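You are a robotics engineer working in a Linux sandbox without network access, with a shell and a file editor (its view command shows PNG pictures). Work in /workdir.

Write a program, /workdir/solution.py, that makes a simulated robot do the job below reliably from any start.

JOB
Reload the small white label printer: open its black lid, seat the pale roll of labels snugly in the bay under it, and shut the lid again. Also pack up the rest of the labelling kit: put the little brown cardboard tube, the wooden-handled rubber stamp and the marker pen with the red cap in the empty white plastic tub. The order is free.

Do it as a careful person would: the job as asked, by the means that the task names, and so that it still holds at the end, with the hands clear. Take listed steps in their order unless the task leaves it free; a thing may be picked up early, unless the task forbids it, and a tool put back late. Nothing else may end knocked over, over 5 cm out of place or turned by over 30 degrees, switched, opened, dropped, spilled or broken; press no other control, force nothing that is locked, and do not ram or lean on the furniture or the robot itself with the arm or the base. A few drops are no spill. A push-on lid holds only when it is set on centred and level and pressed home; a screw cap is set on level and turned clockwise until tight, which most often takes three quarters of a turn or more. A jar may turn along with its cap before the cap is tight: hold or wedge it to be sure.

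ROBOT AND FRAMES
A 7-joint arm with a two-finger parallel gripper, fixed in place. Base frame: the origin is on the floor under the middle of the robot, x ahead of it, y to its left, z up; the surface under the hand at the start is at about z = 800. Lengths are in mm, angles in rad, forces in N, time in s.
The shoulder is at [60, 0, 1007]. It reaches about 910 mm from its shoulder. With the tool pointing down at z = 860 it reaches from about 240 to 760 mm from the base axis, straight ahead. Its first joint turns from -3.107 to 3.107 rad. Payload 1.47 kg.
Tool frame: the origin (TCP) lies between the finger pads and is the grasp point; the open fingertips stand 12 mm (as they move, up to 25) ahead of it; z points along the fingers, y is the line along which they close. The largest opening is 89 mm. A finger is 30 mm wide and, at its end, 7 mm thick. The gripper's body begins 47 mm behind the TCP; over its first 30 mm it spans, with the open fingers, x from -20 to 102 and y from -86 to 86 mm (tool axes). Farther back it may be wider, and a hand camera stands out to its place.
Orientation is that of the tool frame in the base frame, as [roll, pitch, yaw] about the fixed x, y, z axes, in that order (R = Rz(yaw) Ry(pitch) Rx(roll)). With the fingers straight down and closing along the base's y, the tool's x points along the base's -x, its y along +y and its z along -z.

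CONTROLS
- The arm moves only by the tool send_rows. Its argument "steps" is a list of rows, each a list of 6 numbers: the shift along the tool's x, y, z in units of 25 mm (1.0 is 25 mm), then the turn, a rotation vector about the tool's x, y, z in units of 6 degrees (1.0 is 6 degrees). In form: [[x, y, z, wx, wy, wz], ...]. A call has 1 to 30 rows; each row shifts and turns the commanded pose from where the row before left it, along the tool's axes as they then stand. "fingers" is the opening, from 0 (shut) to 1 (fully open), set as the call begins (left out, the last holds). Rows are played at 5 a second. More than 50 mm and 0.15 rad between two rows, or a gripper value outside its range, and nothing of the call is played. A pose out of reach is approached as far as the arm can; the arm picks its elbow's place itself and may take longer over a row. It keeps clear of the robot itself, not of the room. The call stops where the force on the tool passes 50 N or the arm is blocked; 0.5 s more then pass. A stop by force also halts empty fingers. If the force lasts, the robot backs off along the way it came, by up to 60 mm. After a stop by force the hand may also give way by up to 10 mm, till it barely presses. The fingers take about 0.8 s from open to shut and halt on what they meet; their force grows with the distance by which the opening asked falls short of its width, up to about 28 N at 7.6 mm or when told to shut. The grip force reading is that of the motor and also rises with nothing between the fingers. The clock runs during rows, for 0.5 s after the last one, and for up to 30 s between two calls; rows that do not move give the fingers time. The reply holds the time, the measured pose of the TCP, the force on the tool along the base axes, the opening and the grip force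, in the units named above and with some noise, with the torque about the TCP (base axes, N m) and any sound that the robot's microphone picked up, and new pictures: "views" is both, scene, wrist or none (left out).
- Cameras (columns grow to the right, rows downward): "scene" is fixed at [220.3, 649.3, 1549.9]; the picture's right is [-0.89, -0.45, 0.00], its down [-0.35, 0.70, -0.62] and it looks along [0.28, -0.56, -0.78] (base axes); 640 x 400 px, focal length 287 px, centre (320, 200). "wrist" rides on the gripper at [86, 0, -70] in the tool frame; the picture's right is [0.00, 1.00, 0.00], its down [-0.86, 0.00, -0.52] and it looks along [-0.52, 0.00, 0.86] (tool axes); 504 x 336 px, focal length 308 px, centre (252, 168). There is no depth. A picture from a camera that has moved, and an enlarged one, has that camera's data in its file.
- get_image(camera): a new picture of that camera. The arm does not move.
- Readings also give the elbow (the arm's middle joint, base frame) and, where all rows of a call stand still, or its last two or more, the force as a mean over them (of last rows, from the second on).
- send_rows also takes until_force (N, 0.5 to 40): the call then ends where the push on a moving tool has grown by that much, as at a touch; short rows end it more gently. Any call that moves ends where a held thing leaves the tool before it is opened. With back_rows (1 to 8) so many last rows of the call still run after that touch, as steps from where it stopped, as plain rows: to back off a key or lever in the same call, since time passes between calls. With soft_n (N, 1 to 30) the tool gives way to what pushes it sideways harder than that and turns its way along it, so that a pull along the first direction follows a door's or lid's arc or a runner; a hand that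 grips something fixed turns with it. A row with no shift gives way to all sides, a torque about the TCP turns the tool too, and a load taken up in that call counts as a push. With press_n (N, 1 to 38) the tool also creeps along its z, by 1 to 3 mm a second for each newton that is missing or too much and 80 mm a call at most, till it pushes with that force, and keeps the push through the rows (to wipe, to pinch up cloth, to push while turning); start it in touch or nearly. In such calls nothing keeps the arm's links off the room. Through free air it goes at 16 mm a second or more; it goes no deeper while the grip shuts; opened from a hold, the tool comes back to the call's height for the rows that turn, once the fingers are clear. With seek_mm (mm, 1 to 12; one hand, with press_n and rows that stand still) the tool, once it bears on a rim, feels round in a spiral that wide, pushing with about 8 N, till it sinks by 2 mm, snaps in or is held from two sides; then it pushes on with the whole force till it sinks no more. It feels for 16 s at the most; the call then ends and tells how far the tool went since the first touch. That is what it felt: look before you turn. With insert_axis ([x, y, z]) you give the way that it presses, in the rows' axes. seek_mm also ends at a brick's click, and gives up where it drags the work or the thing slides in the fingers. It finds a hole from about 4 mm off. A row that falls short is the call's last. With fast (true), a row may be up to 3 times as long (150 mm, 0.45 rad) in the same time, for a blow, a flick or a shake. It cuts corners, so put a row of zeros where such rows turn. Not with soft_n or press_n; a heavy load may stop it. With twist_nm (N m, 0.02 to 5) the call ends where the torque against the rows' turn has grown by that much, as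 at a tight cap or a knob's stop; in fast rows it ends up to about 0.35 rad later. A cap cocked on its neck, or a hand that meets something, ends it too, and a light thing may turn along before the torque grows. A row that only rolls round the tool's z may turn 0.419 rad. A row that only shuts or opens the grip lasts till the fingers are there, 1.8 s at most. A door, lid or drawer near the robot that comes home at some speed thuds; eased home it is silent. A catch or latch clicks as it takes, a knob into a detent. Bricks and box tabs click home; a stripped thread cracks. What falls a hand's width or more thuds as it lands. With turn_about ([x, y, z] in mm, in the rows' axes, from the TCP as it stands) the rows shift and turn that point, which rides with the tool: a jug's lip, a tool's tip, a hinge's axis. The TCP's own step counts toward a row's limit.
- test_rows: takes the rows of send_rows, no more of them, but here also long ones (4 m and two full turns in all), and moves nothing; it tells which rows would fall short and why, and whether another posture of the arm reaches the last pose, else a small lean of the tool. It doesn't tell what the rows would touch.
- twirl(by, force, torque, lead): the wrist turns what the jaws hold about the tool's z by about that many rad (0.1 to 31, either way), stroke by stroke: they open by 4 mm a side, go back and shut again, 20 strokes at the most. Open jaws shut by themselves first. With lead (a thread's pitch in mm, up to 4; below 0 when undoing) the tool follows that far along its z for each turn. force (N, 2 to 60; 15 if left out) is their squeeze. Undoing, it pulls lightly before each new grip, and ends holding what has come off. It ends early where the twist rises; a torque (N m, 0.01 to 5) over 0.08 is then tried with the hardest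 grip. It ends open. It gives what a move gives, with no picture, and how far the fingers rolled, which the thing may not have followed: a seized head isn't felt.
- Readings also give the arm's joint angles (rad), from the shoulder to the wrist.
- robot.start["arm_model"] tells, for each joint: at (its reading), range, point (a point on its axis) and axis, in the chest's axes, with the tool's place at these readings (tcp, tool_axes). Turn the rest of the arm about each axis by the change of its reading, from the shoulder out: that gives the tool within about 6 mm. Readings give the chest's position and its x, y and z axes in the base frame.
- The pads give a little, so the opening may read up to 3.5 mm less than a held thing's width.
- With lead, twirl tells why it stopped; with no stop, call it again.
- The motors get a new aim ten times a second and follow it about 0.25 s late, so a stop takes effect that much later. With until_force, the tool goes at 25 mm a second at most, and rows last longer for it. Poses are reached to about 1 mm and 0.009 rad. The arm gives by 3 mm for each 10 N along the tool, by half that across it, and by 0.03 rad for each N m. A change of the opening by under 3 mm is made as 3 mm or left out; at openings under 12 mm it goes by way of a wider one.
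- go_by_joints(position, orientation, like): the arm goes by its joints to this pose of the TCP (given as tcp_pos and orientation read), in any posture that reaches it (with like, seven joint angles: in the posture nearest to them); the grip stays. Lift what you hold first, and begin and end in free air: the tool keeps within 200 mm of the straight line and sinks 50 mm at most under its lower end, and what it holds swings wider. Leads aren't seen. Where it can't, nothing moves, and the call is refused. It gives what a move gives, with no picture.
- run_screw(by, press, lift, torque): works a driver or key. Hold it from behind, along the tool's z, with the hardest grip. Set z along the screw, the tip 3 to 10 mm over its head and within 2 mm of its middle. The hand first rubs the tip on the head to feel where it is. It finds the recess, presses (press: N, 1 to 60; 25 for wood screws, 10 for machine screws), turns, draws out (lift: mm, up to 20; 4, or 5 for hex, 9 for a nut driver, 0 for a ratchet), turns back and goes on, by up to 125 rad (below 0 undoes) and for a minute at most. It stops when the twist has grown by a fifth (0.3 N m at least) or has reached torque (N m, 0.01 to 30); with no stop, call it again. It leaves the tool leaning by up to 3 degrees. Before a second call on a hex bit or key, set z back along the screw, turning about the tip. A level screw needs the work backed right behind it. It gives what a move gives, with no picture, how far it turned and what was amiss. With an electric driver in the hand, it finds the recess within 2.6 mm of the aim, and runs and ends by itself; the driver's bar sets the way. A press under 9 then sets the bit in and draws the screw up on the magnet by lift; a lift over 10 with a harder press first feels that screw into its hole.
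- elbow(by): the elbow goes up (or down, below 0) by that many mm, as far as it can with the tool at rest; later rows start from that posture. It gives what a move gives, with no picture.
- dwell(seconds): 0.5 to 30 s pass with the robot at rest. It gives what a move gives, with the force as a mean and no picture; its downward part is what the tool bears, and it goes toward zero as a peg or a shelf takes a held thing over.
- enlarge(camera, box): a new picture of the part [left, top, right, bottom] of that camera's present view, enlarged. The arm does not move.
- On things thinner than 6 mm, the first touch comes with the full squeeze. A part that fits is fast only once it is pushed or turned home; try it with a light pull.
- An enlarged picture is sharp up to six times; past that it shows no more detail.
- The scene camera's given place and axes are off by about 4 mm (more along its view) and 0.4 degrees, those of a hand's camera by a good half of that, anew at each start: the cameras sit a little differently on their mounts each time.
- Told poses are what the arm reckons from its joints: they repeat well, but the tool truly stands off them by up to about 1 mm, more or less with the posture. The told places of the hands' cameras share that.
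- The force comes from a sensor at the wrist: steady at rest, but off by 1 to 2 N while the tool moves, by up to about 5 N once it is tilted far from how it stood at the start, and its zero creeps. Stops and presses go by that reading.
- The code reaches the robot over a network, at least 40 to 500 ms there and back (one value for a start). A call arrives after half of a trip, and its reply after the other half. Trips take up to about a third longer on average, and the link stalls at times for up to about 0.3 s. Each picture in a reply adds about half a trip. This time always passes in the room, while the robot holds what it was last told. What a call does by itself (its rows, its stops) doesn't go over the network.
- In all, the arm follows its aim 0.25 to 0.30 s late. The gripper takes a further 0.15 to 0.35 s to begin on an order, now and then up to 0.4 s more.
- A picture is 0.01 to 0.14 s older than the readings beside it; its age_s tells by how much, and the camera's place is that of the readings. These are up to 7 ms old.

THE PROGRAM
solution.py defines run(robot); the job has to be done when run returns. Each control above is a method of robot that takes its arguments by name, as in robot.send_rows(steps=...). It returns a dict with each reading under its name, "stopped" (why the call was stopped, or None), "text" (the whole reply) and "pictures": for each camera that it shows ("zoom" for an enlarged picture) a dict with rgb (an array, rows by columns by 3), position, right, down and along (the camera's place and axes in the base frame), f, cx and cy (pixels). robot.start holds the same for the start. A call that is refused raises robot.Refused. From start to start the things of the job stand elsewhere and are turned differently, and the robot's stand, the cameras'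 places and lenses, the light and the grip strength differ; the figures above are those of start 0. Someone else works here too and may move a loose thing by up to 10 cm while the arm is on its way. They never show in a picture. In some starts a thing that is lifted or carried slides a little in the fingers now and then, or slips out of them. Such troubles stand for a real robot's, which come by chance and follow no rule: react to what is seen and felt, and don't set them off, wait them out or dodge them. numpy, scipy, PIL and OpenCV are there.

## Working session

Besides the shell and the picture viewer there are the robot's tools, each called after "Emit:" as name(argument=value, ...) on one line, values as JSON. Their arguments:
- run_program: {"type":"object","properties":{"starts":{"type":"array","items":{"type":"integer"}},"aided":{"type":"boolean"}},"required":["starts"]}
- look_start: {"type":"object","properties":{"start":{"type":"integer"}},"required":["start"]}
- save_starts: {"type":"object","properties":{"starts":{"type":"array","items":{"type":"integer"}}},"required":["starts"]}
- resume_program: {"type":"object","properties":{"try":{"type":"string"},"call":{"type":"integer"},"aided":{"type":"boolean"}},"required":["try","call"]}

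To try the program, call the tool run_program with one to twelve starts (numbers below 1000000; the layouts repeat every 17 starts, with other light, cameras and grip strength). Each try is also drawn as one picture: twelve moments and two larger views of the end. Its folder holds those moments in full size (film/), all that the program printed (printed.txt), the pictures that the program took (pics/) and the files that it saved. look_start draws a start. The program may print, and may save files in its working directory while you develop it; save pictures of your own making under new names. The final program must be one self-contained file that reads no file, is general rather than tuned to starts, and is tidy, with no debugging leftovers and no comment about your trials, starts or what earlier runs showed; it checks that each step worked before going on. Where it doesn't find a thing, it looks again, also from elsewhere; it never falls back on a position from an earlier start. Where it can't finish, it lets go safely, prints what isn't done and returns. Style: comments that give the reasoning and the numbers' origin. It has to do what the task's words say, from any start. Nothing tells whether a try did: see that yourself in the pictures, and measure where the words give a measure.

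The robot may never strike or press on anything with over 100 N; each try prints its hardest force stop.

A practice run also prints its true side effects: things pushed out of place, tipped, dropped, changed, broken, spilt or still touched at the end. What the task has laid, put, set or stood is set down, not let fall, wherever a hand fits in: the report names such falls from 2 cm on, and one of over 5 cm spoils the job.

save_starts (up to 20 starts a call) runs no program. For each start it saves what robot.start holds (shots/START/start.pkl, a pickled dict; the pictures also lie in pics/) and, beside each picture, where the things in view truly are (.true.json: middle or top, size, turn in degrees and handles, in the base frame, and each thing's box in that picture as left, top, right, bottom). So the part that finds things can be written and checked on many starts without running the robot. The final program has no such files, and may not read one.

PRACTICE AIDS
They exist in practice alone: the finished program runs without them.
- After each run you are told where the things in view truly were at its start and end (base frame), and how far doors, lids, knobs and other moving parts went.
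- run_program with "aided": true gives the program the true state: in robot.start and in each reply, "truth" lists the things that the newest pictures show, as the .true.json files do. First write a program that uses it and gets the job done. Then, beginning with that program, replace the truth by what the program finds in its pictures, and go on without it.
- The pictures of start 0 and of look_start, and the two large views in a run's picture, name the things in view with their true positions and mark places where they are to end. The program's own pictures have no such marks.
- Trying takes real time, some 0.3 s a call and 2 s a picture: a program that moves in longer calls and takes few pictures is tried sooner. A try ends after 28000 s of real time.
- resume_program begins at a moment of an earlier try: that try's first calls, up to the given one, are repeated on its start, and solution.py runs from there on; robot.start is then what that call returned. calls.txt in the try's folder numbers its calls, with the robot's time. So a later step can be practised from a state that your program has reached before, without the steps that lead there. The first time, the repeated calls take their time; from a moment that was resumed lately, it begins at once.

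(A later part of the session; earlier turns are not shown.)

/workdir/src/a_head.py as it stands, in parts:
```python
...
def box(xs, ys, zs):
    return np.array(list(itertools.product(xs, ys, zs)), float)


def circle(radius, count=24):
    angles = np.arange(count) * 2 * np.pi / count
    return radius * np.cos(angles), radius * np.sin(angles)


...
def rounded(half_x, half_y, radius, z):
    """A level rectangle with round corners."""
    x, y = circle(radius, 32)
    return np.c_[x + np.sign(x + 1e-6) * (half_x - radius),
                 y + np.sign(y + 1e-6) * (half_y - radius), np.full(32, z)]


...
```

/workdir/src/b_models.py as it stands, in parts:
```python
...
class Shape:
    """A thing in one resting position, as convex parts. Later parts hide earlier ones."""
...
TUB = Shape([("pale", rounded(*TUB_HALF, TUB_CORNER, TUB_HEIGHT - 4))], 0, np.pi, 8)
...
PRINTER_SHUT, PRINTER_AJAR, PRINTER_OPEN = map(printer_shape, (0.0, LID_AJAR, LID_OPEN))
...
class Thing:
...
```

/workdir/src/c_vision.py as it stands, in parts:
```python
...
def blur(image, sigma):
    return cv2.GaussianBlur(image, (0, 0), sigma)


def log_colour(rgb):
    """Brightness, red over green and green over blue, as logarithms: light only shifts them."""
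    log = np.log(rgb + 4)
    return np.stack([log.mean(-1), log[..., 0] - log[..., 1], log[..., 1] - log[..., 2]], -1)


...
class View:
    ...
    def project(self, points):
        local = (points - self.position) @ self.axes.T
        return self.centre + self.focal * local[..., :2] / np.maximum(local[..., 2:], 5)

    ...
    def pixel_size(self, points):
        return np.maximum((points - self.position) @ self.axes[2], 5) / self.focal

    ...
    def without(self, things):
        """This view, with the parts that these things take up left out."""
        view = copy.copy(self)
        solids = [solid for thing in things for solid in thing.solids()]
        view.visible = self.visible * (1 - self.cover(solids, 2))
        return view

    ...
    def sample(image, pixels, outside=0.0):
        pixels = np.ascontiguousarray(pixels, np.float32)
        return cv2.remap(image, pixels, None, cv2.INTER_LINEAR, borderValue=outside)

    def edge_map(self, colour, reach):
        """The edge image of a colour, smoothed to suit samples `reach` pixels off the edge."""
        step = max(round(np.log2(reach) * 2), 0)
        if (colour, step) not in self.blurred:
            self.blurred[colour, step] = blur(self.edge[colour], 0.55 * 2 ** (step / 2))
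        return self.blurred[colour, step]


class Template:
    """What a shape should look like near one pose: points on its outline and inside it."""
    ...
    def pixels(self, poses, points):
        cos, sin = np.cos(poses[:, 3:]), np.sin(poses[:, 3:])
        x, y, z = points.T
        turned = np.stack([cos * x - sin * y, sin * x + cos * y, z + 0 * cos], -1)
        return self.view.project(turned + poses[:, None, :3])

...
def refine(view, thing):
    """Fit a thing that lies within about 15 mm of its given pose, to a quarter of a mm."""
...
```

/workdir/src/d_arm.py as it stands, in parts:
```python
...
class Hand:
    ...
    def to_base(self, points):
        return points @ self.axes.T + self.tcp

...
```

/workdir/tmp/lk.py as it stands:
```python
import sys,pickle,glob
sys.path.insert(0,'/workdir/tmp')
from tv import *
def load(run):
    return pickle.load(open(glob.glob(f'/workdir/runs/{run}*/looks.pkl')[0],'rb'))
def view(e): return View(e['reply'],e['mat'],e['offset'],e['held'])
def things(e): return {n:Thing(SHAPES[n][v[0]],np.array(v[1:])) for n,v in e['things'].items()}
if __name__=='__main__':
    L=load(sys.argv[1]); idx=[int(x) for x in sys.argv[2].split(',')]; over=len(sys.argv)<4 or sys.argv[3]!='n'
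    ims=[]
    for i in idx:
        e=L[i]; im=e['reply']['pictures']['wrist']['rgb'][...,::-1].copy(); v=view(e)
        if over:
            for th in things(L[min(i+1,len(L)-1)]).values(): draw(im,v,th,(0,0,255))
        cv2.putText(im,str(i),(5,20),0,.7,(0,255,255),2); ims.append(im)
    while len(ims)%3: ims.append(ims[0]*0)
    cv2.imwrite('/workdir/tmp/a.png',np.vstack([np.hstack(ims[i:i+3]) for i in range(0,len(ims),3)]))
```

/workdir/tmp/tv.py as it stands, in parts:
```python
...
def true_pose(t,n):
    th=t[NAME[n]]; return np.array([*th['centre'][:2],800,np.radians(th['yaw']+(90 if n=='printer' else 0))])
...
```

View /workdir/tmp/a.png

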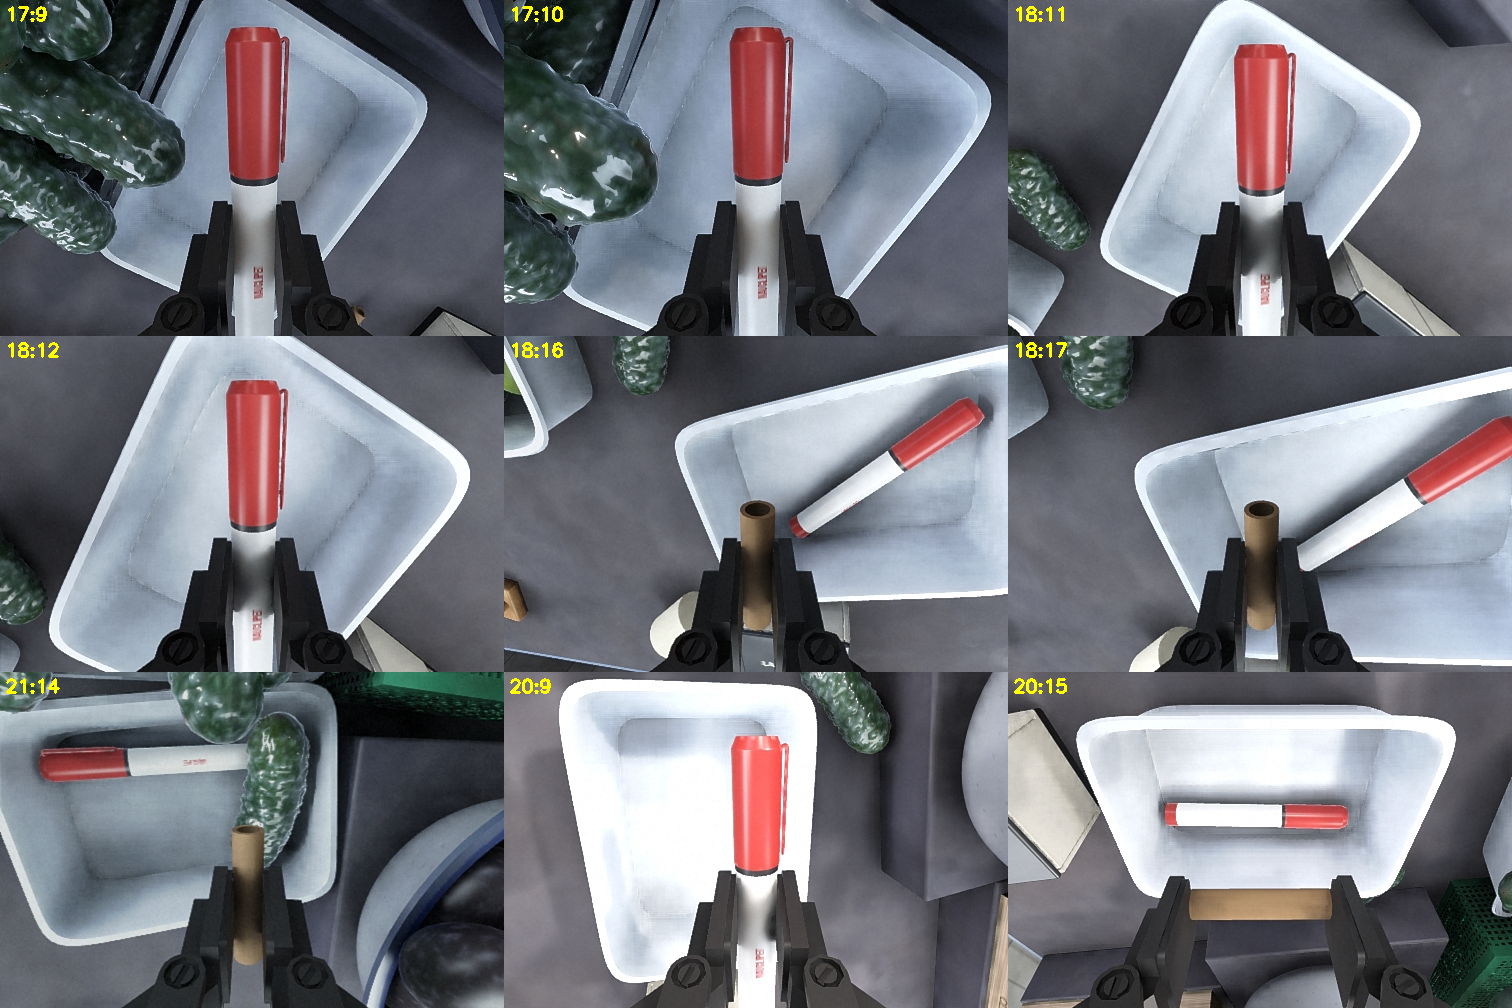

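```bash
cd /workdir/tmp && cat > tb.py <<'E'
from lk import *
for run,idx in (('014_start17',[3,9,10,11,13,15,16]),('014_start18',[11,12,14,16,17,19,20,21]),('014_start21',[12,14,18,38]),('013_start20',[9,11,12,15])):
    L=load(run)
    for i in idx:
        e=L[i]; v=view(e); tp=true_pose(e['truth'],'tub')
        im=log_colour(blur(e['reply']['pictures']['wrist']['rgb'].astype(np.float32),.6))
        def col(pts):
            px=v.project(to_base(tp,pts))[None]; ok=v.sample(v.visible,px)[0]>.9
            c=np.array([v.sample(np.ascontiguousarray(im[...,k]),px)[0] for k in range(3)]).T[ok]-e['mat']
            return np.percentile(c,[15,50,85],axis=0).round(2).T.tolist() if len(c) else None
        rim=rounded(90,65,19,60); inner=box(np.arange(-60,61,15),np.arange(-40,41,10),[56]); out=rounded(101,76,30,56)
        print(run[-2:],i,'mat',(v.mat-e['mat']).round(2),'rim',col(rim)[0],'in',col(inner),'out',col(out)[0])
E
python tb.py
```

```text
17 3 mat [ 0.03  0.   -0.  ] rim [0.44, 0.8, 0.93] in [[0.54, 0.68, 0.75], [-0.09, -0.07, -0.05], [-0.01, 0.03, 0.04]] out [-1.8, -0.37, -0.01]
17 9 mat [-0.03 -0.   -0.  ] rim [-0.24, 0.61, 0.77] in [[0.33, 0.44, 0.58], [-0.09, -0.08, -0.05], [-0.01, -0.0, 0.03]] out [-0.83, -0.3, 0.14]
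17 10 mat [ 0.11 -0.01 -0.  ] rim [-0.36, 0.7, 0.89] in [[0.26, 0.41, 0.61], [-0.1, -0.08, -0.05], [-0.02, -0.01, 0.01]] out [-0.64, -0.36, -0.09]
17 11 mat [0.01 0.   0.  ] rim [0.42, 0.71, 0.92] in [[0.46, 0.58, 0.69], [-0.08, -0.08, -0.05], [-0.01, 0.02, 0.04]] out [-1.51, -0.31, 0.06]
17 13 mat [-0.11 -0.   -0.01] rim [0.31, 0.69, 0.86] in [[0.35, 0.5, 0.63], [-0.09, -0.07, -0.04], [-0.01, 0.01, 0.04]] out [-1.79, -0.38, -0.09]
17 15 mat [-0.01 -0.   -0.  ] rim [0.43, 0.83, 0.96] in [[0.45, 0.62, 0.74], [-0.09, -0.08, -0.05], [-0.01, 0.01, 0.04]] out [-1.46, -0.3, 0.04]
17 16 mat [-0.   -0.01 -0.  ] rim [0.13, 0.64, 0.86] in [[0.44, 0.59, 0.68], [-0.1, -0.09, -0.07], [-0.01, 0.01, 0.04]] out [-0.92, -0.27, 0.01]
18 11 mat [-0.08 -0.   -0.  ] rim [0.71, 0.79, 0.82] in [[0.37, 0.53, 0.66], [-0.08, -0.07, -0.04], [-0.02, 0.02, 0.03]] out [-0.52, -0.09, 0.06]
18 12 mat [-0.13 -0.   -0.  ] rim [0.68, 0.8, 0.82] in [[0.3, 0.42, 0.6], [-0.08, -0.07, -0.04], [-0.02, -0.01, 0.03]] out [-0.53, -0.11, 0.03]
18 14 mat [ 0.04 -0.   -0.  ] rim [0.82, 0.82, 0.82] in None out [-0.35, -0.25, -0.2]
18 16 mat [-0.05 -0.   -0.  ] rim [0.66, 0.71, 0.73] in [[-0.07, 0.42, 0.58], [-0.07, -0.06, -0.02], [-0.03, -0.0, 0.04]] out [-0.48, -0.23, -0.14]
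18 17 mat [-0.01 -0.   -0.  ] rim [0.69, 0.76, 0.77] in [[0.09, 0.46, 0.64], [-0.07, -0.06, -0.02], [-0.03, -0.01, 0.05]] out [-0.34, -0.08, -0.03]
18 19 mat [-0.07 -0.   -0.  ] rim [0.71, 0.76, 0.79] in [[0.04, 0.43, 0.57], [-0.07, -0.06, -0.04], [-0.01, 0.01, 0.03]] out [-0.55, -0.13, -0.08]
18 20 mat [-0.06 -0.   -0.  ] rim [0.64, 0.74, 0.79] in [[0.25, 0.56, 0.66], [-0.08, -0.06, -0.04], [-0.0, 0.02, 0.03]] out [-0.44, -0.18, -0.05]
18 21 mat [-0.11 -0.   -0.  ] rim [0.74, 0.76, 0.78] in [[-0.02, 0.38, 0.48], [-0.07, -0.06, 0.24], [-0.01, 0.0, 0.02]] out [-0.14, -0.08, -0.02]
21 12 mat [0.03 0.   0.01] rim [0.7, 0.71, 0.72] in None out [-0.22, -0.18, 0.53]
21 14 mat [ 0.09 -0.02  0.01] rim [0.1, 0.48, 0.75] in [[-0.14, 0.21, 0.45], [-0.11, -0.07, -0.02], [-0.01, 0.02, 0.09]] out [-1.69, -0.3, 0.02]
21 18 mat [ 0.13 -0.    0.  ] rim [0.32, 0.72, 0.83] in [[-0.15, 0.35, 0.58], [-0.16, -0.06, -0.01], [-0.0, 0.03, 0.11]] out [-1.2, -0.16, 0.13]
21 38 mat [ 0.12 -0.   -0.  ] rim [0.32, 0.8, 0.88] in [[-0.07, 0.33, 0.56], [-0.16, -0.07, -0.01], [-0.0, 0.02, 0.1]] out [-1.13, 0.02, 0.23]
20 9 mat [-0.07 -0.   -0.01] rim [-0.36, -0.01, 0.57] in [[0.52, 0.65, 0.66], [-0.07, -0.05, -0.03], [0.01, 0.05, 0.05]] out [-0.52, -0.15, 0.03]Traceback (most recent call last):
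  File "/workdir/tmp/tb.py", line 12, in <module>
    print(run[-2:],i,'mat',(v.mat-e['mat']).round(2),'rim',col(rim)[0],'in',col(inner),'out',col(out)[0])
                                                           ~~~~~~~~^^^
TypeError: 'NoneType' object is not subscriptable
```

```bash
cd /workdir/tmp && cat > tb2.py <<'E'
from lk import *
ims=[]
for run,idx in (('014_start17',[9,10,11]),('014_start18',[12,16,17]),('014_start21',[14]),('013_start20',[9,15])):
    L=load(run)
    for i in idx:
        e=L[i]; v=view(e); tp=things(L[7])['tub'].pose
        T=things(e); c=v.without([t for n,t in T.items() if n!='tub'])
        th=refine(c,Thing(TUB,tp))
        t=Template(c,TUB,th.pose); reach=max(1.8/v.pixel_size(tp[:3]),1.5)
        im=e['reply']['pictures']['wrist']['rgb'][...,::-1].copy()
        col,pts,nr=t.outline[0]; px=t.pixels(th.pose[None],pts); em=v.edge_map('pale',reach)
        st=np.tanh(v.sample(em,px-reach*nr)-v.sample(em,px+reach*nr))[0]; sh=(c.sample(c.visible,px-reach*nr)*c.sample(c.visible,px+reach*nr))[0]
        for p,s,h in zip(px[0],st,sh):
            cv2.circle(im,tuple(p.round().astype(int).tolist()),2,(255,0,0) if h<.5 else (0,int(255*max(s,0)),int(255*(1-max(s,0)))),-1)
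        px=t.pixels(th.pose[None],t.inside[0][1]); f=v.sample(v.match['pale'],px)[0]; h2=c.sample(c.visible,px)[0]
        print(run[-2:],i,round(th.score,2),'step',((st*sh).sum()/(sh.sum()+3)).round(2),'fill',((f*h2).sum()/h2.sum()).round(2),(th.pose-true_pose(e['truth'],'tub')).round(2))
        ims.append(im)
cv2.imwrite('a.png',np.vstack([np.hstack(ims[i:i+3]) for i in range(0,len(ims),3)]))
E
python tb2.py
```

```text
17 9 0.65 step 0.71 fill 0.92 [-4.44  1.86  0.    0.02]
17 10 0.46 step 0.63 fill 0.74 [-3.16 -0.5   0.   -0.  ]
17 11 0.87 step 0.9 fill 0.99 [-1.15 -1.41  0.    0.03]Traceback (most recent call last):
  File "/workdir/tmp/tb2.py", line 6, in <module>
    e=L[i]; v=view(e); tp=things(L[7])['tub'].pose
                          ~~~~~~~~~~~~^^^^^^^
KeyError: 'tub'
```

View /workdir/tmp/a.png

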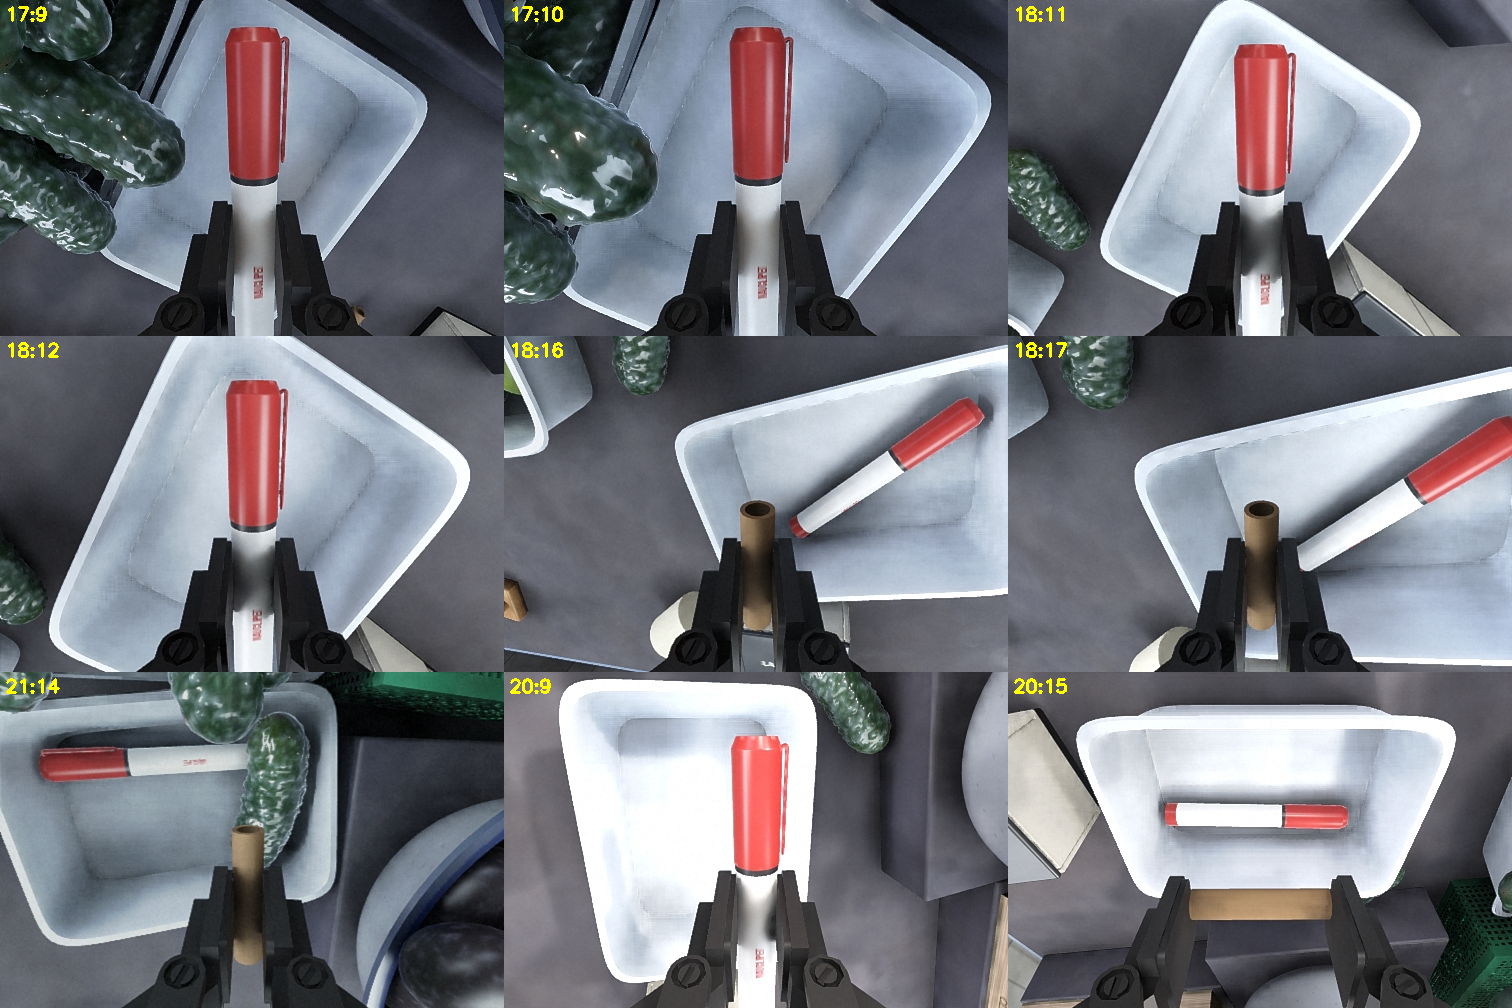

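```bash
cd /workdir/tmp && sed -i "s/tp=things(L\[7\])\['tub'\].pose/tp=true_pose(e['truth'],'tub')/" tb2.py && python tb2.py
```

```text
17 9 0.65 step 0.72 fill 0.93 [-4.29  1.82  0.    0.02]
17 10 0.46 step 0.63 fill 0.73 [-3.29 -0.77  0.    0.  ]
17 11 0.87 step 0.9 fill 0.99 [-1.2  -1.33  0.    0.03]
18 12 0.73 step 0.74 fill 1.0 [-2.09  1.63  0.   -0.  ]
18 16 0.66 step 0.91 fill 0.73 [-3.53  1.79  0.    0.  ]
18 17 0.52 step 0.77 fill 0.69 [-2.67  3.27  0.    0.03]
21 14 0.34 step 0.75 fill 0.45 [-2.02  0.    0.    0.03]
20 9 0.96 step 0.97 fill 1.0 [-3.07 -0.6   0.    0.  ]
20 15 0.86 step 0.93 fill 0.94 [-0.62 -3.09  0.    0.  ]
```

View /workdir/tmp/a.png

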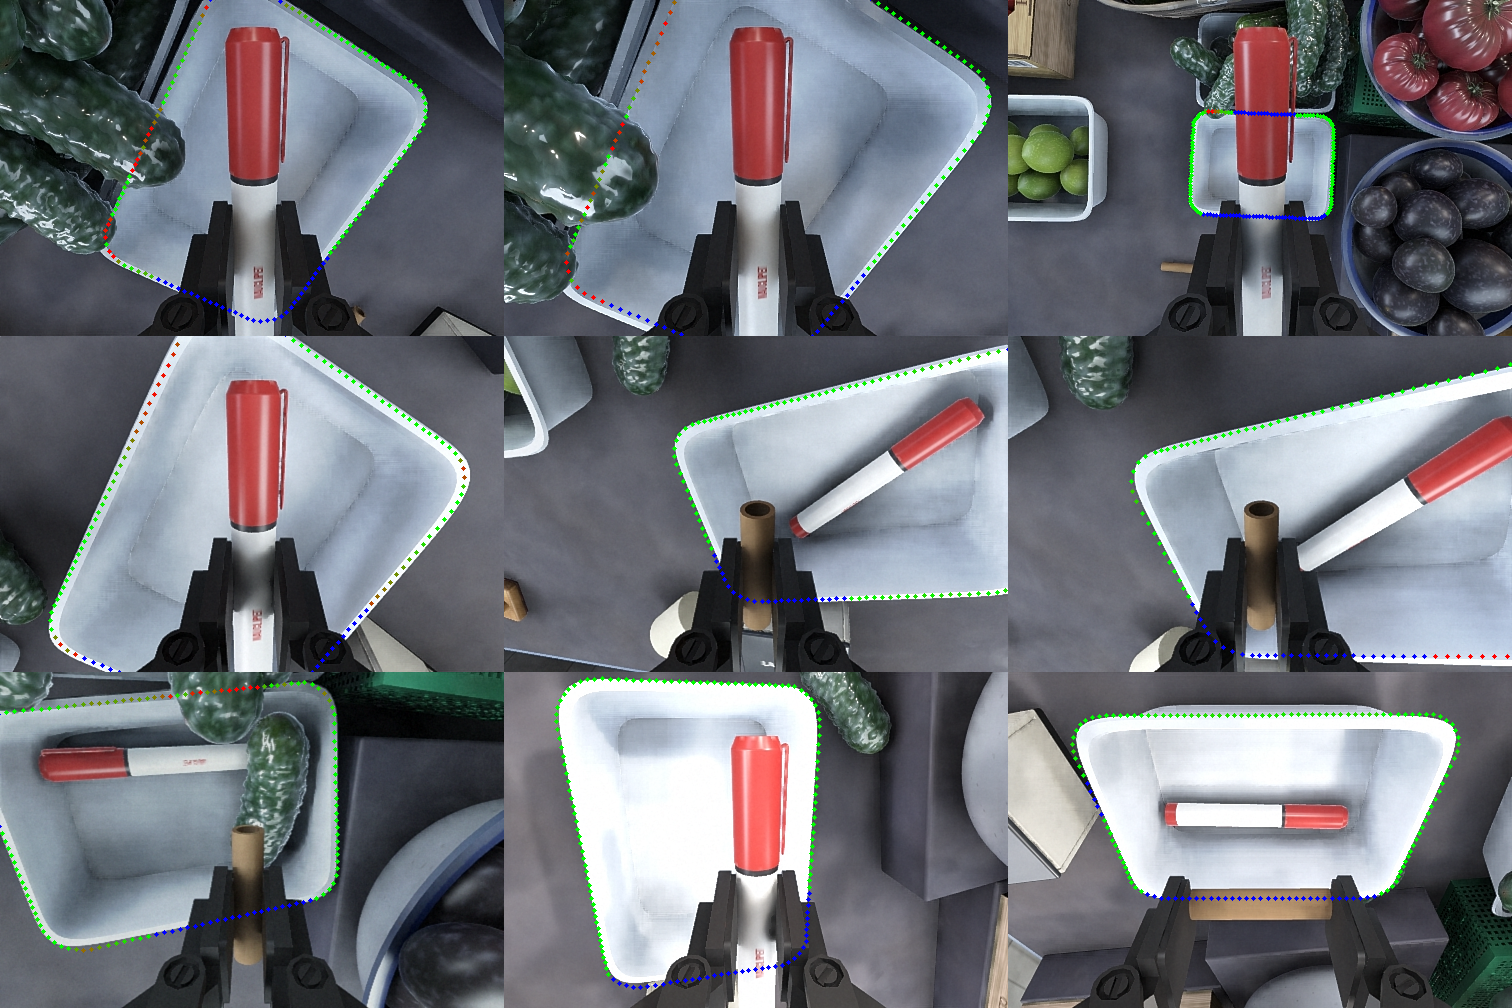

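```bash
cd /workdir/tmp && python - <<'E'
import json,glob
s=set()
for f in sorted(glob.glob('/workdir/shots/*/pics/*scene*.true.json')+glob.glob('/workdir/shots/*/*scene*.true.json'))[:60]:
    d=json.load(open(f)); d=d if isinstance(d,list) else d.get('things',d)
    for t in d:
        s.add((t['name'],tuple(t.get('size',()))))
for x in sorted(s): print(x)
E
cat > tb3.py <<'E'
from lk import *
V=[]
for run,idx in (('014_start17',[3,9,10]),('014_start18',[3,11,12,16,17,19]),('014_start21',[3,14]),('013_start20',[3,9,15])):
    L=load(run)
    for i in idx:
        e=L[i]; v=view(e); v.match['pale']=np.ones_like(v.light); V.append((v.without([t for n,t in things(e).items() if n!='tub']),true_pose(e['truth'],'tub')))
for hx,hy,z,c in [(93,68,56,22),(93,68,58,22),(93,68,60,22),(94,69,58,22),(93,68,59,18),(93,68,59,26),(92,67,60,22),(94,68,58,22),(93,69,58,22)]:
    sh=Shape([("pale", rounded(hx,hy,c,z))],0,np.pi,8)
    r=[refine(v,Thing(sh,p)) for v,p in V]
    print(hx,hy,z,c,np.mean([t.score for t in r]).round(3),[round(float(t.score),2) for t in r],np.mean([np.hypot(*(t.pose-p)[:2]) for t,(v,p) in zip(r,V)]).round(1))
E
python tb3.py
```

```text
('avocado', (41.0, 36.0, 45.0))
('avocado', (48.0, 44.0, 48.0))
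('avocado', (49.0, 43.0, 55.0))
('avocado', (50.0, 50.0, 57.0))
('avocado', (56.0, 52.0, 65.0))
('avocado', (59.0, 52.0, 53.0))
('avocado', (61.0, 49.0, 64.0))
('avocado', (63.0, 59.0, 73.0))
('avocado', (64.0, 60.0, 74.0))
('avocado', (64.0, 61.0, 74.0))
('avocado', (71.0, 59.0, 65.0))
('dark cucumber', (87.0, 37.0, 35.0))
('deep enamel bowl', (217.0, 214.0, 76.0))
('empty white tub', (177.0, 129.0, 60.0))
('label printer', (78.0, 184.0, 72.0))
('label roll', (57.0, 48.0, 48.0))
('label roll bay', (68.0, 68.0))
('label roll lid', ())
('lettuce', (162.0, 185.0, 114.0))
('lettuce', (177.0, 161.0, 108.0))
('lime', (34.0, 33.0, 36.0))
('lime', (41.0, 38.0, 43.0))
('lime', (42.0, 35.0, 42.0))
('lime', (49.0, 46.0, 52.0))
('lime', (50.0, 48.0, 54.0))
('lime', (51.0, 48.0, 53.0))
('lime', (54.0, 52.0, 57.0))
('lime', (55.0, 52.0, 57.0))
('lime tub', (183.0, 153.0, 70.0))
('marker pen', (135.0, 20.0, 18.0))
('rubber stamp', (62.0, 32.0, 78.0))
('spent roll core', (57.0, 12.0, 12.0))
('water mister', (99.0, 52.0, 225.0))
('water mister trigger', ())
93 68 56 22 0.86 [0.88, 0.71, 0.63, 0.97, 0.95, 0.73, 0.91, 0.77, 0.97, 0.88, 0.8, 0.97, 0.96, 0.92] 2.7
93 68 58 22 0.885 [0.88, 0.77, 0.66, 0.97, 0.96, 0.95, 0.95, 0.93, 0.97, 0.88, 0.8, 0.97, 0.89, 0.83] 2.1
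93 68 60 22 0.868 [0.88, 0.79, 0.75, 0.97, 0.96, 0.95, 0.95, 0.94, 0.96, 0.87, 0.75, 0.95, 0.7, 0.73] 2.0
94 69 58 22 0.859 [0.87, 0.79, 0.75, 0.97, 0.96, 0.95, 0.95, 0.94, 0.96, 0.85, 0.74, 0.89, 0.69, 0.73] 2.7
93 68 59 18 0.865 [0.88, 0.76, 0.73, 0.97, 0.95, 0.95, 0.95, 0.94, 0.96, 0.86, 0.75, 0.92, 0.76, 0.72] 2.3
93 68 59 26 0.876 [0.87, 0.74, 0.66, 0.97, 0.96, 0.95, 0.95, 0.94, 0.96, 0.86, 0.79, 0.97, 0.84, 0.8] 1.9
92 67 60 22 0.886 [0.88, 0.75, 0.68, 0.97, 0.96, 0.95, 0.95, 0.94, 0.97, 0.89, 0.8, 0.97, 0.93, 0.78] 1.8
94 68 58 22 0.877 [0.88, 0.77, 0.71, 0.97, 0.96, 0.95, 0.95, 0.93, 0.96, 0.87, 0.77, 0.92, 0.9, 0.74] 2.4
93 69 58 22 0.874 [0.87, 0.78, 0.74, 0.97, 0.96, 0.95, 0.95, 0.94, 0.96, 0.85, 0.78, 0.96, 0.7, 0.82] 2.4
```

```bash
cd /workdir/tmp && cat > pr.py <<'E'
from lk import *
def show(e,shape,name):
    v=view(e); tp=true_pose(e['truth'],name)
    c=v.without([t for n,t in things(e).items() if n!=name])
    th=refine(c,Thing(shape,tp))
    t=Template(c,shape,th.pose); reach=max(1.8/v.pixel_size(tp[:3]),1.5)
    im=e['reply']['pictures']['wrist']['rgb'][...,::-1].copy()
    for col,pts,nr in t.outline:
        px=t.pixels(th.pose[None],pts); em=v.edge_map(col,reach)
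        st=np.tanh(v.sample(em,px-reach*nr)-v.sample(em,px+reach*nr))[0]; sh=(c.sample(c.visible,px-reach*nr)*c.sample(c.visible,px+reach*nr))[0]
        for p,s,h in zip(px[0],st,sh):
            cv2.circle(im,tuple(p.round().astype(int).tolist()),2,(255,0,0) if h<.5 else (0,int(255*max(s,0)),int(255*(1-max(s,0)))),-1)
    for col,pts in t.inside:
        px=t.pixels(th.pose[None],pts); f=v.sample(v.match[col],px)[0]
        for p,s in zip(px[0],f):
            if s<.5: cv2.circle(im,tuple(p.round().astype(int).tolist()),2,(255,0,255),-1)
    print(round(th.score,2),(th.pose-tp).round(2))
    return im
if __name__=='__main__':
    L=load('014_start21'); M=load('014_start17')
    ims=[show(L[i],s,'printer') for i,s in ((51,PRINTER_SHUT),(53,PRINTER_SHUT),(55,PRINTER_OPEN),(57,PRINTER_OPEN))]+[show(M[i],PRINTER_SHUT,'printer') for i in (0,5)]
    cv2.imwrite('a.png',np.vstack([np.hstack(ims[i:i+3]) for i in range(0,len(ims),3)]))
E
python pr.py
```

```text
0.82 [ 0.6  -0.33  0.   -0.  ]
0.77 [ 0.73  0.98  0.   -0.01]
0.63 [0.73 1.09 0.   0.  ]
0.56 [-0.22  1.04  0.    0.  ]
0.85 [-0.79 -5.18  0.    0.  ]
0.78 [3.24 0.22 0.   0.01]
```

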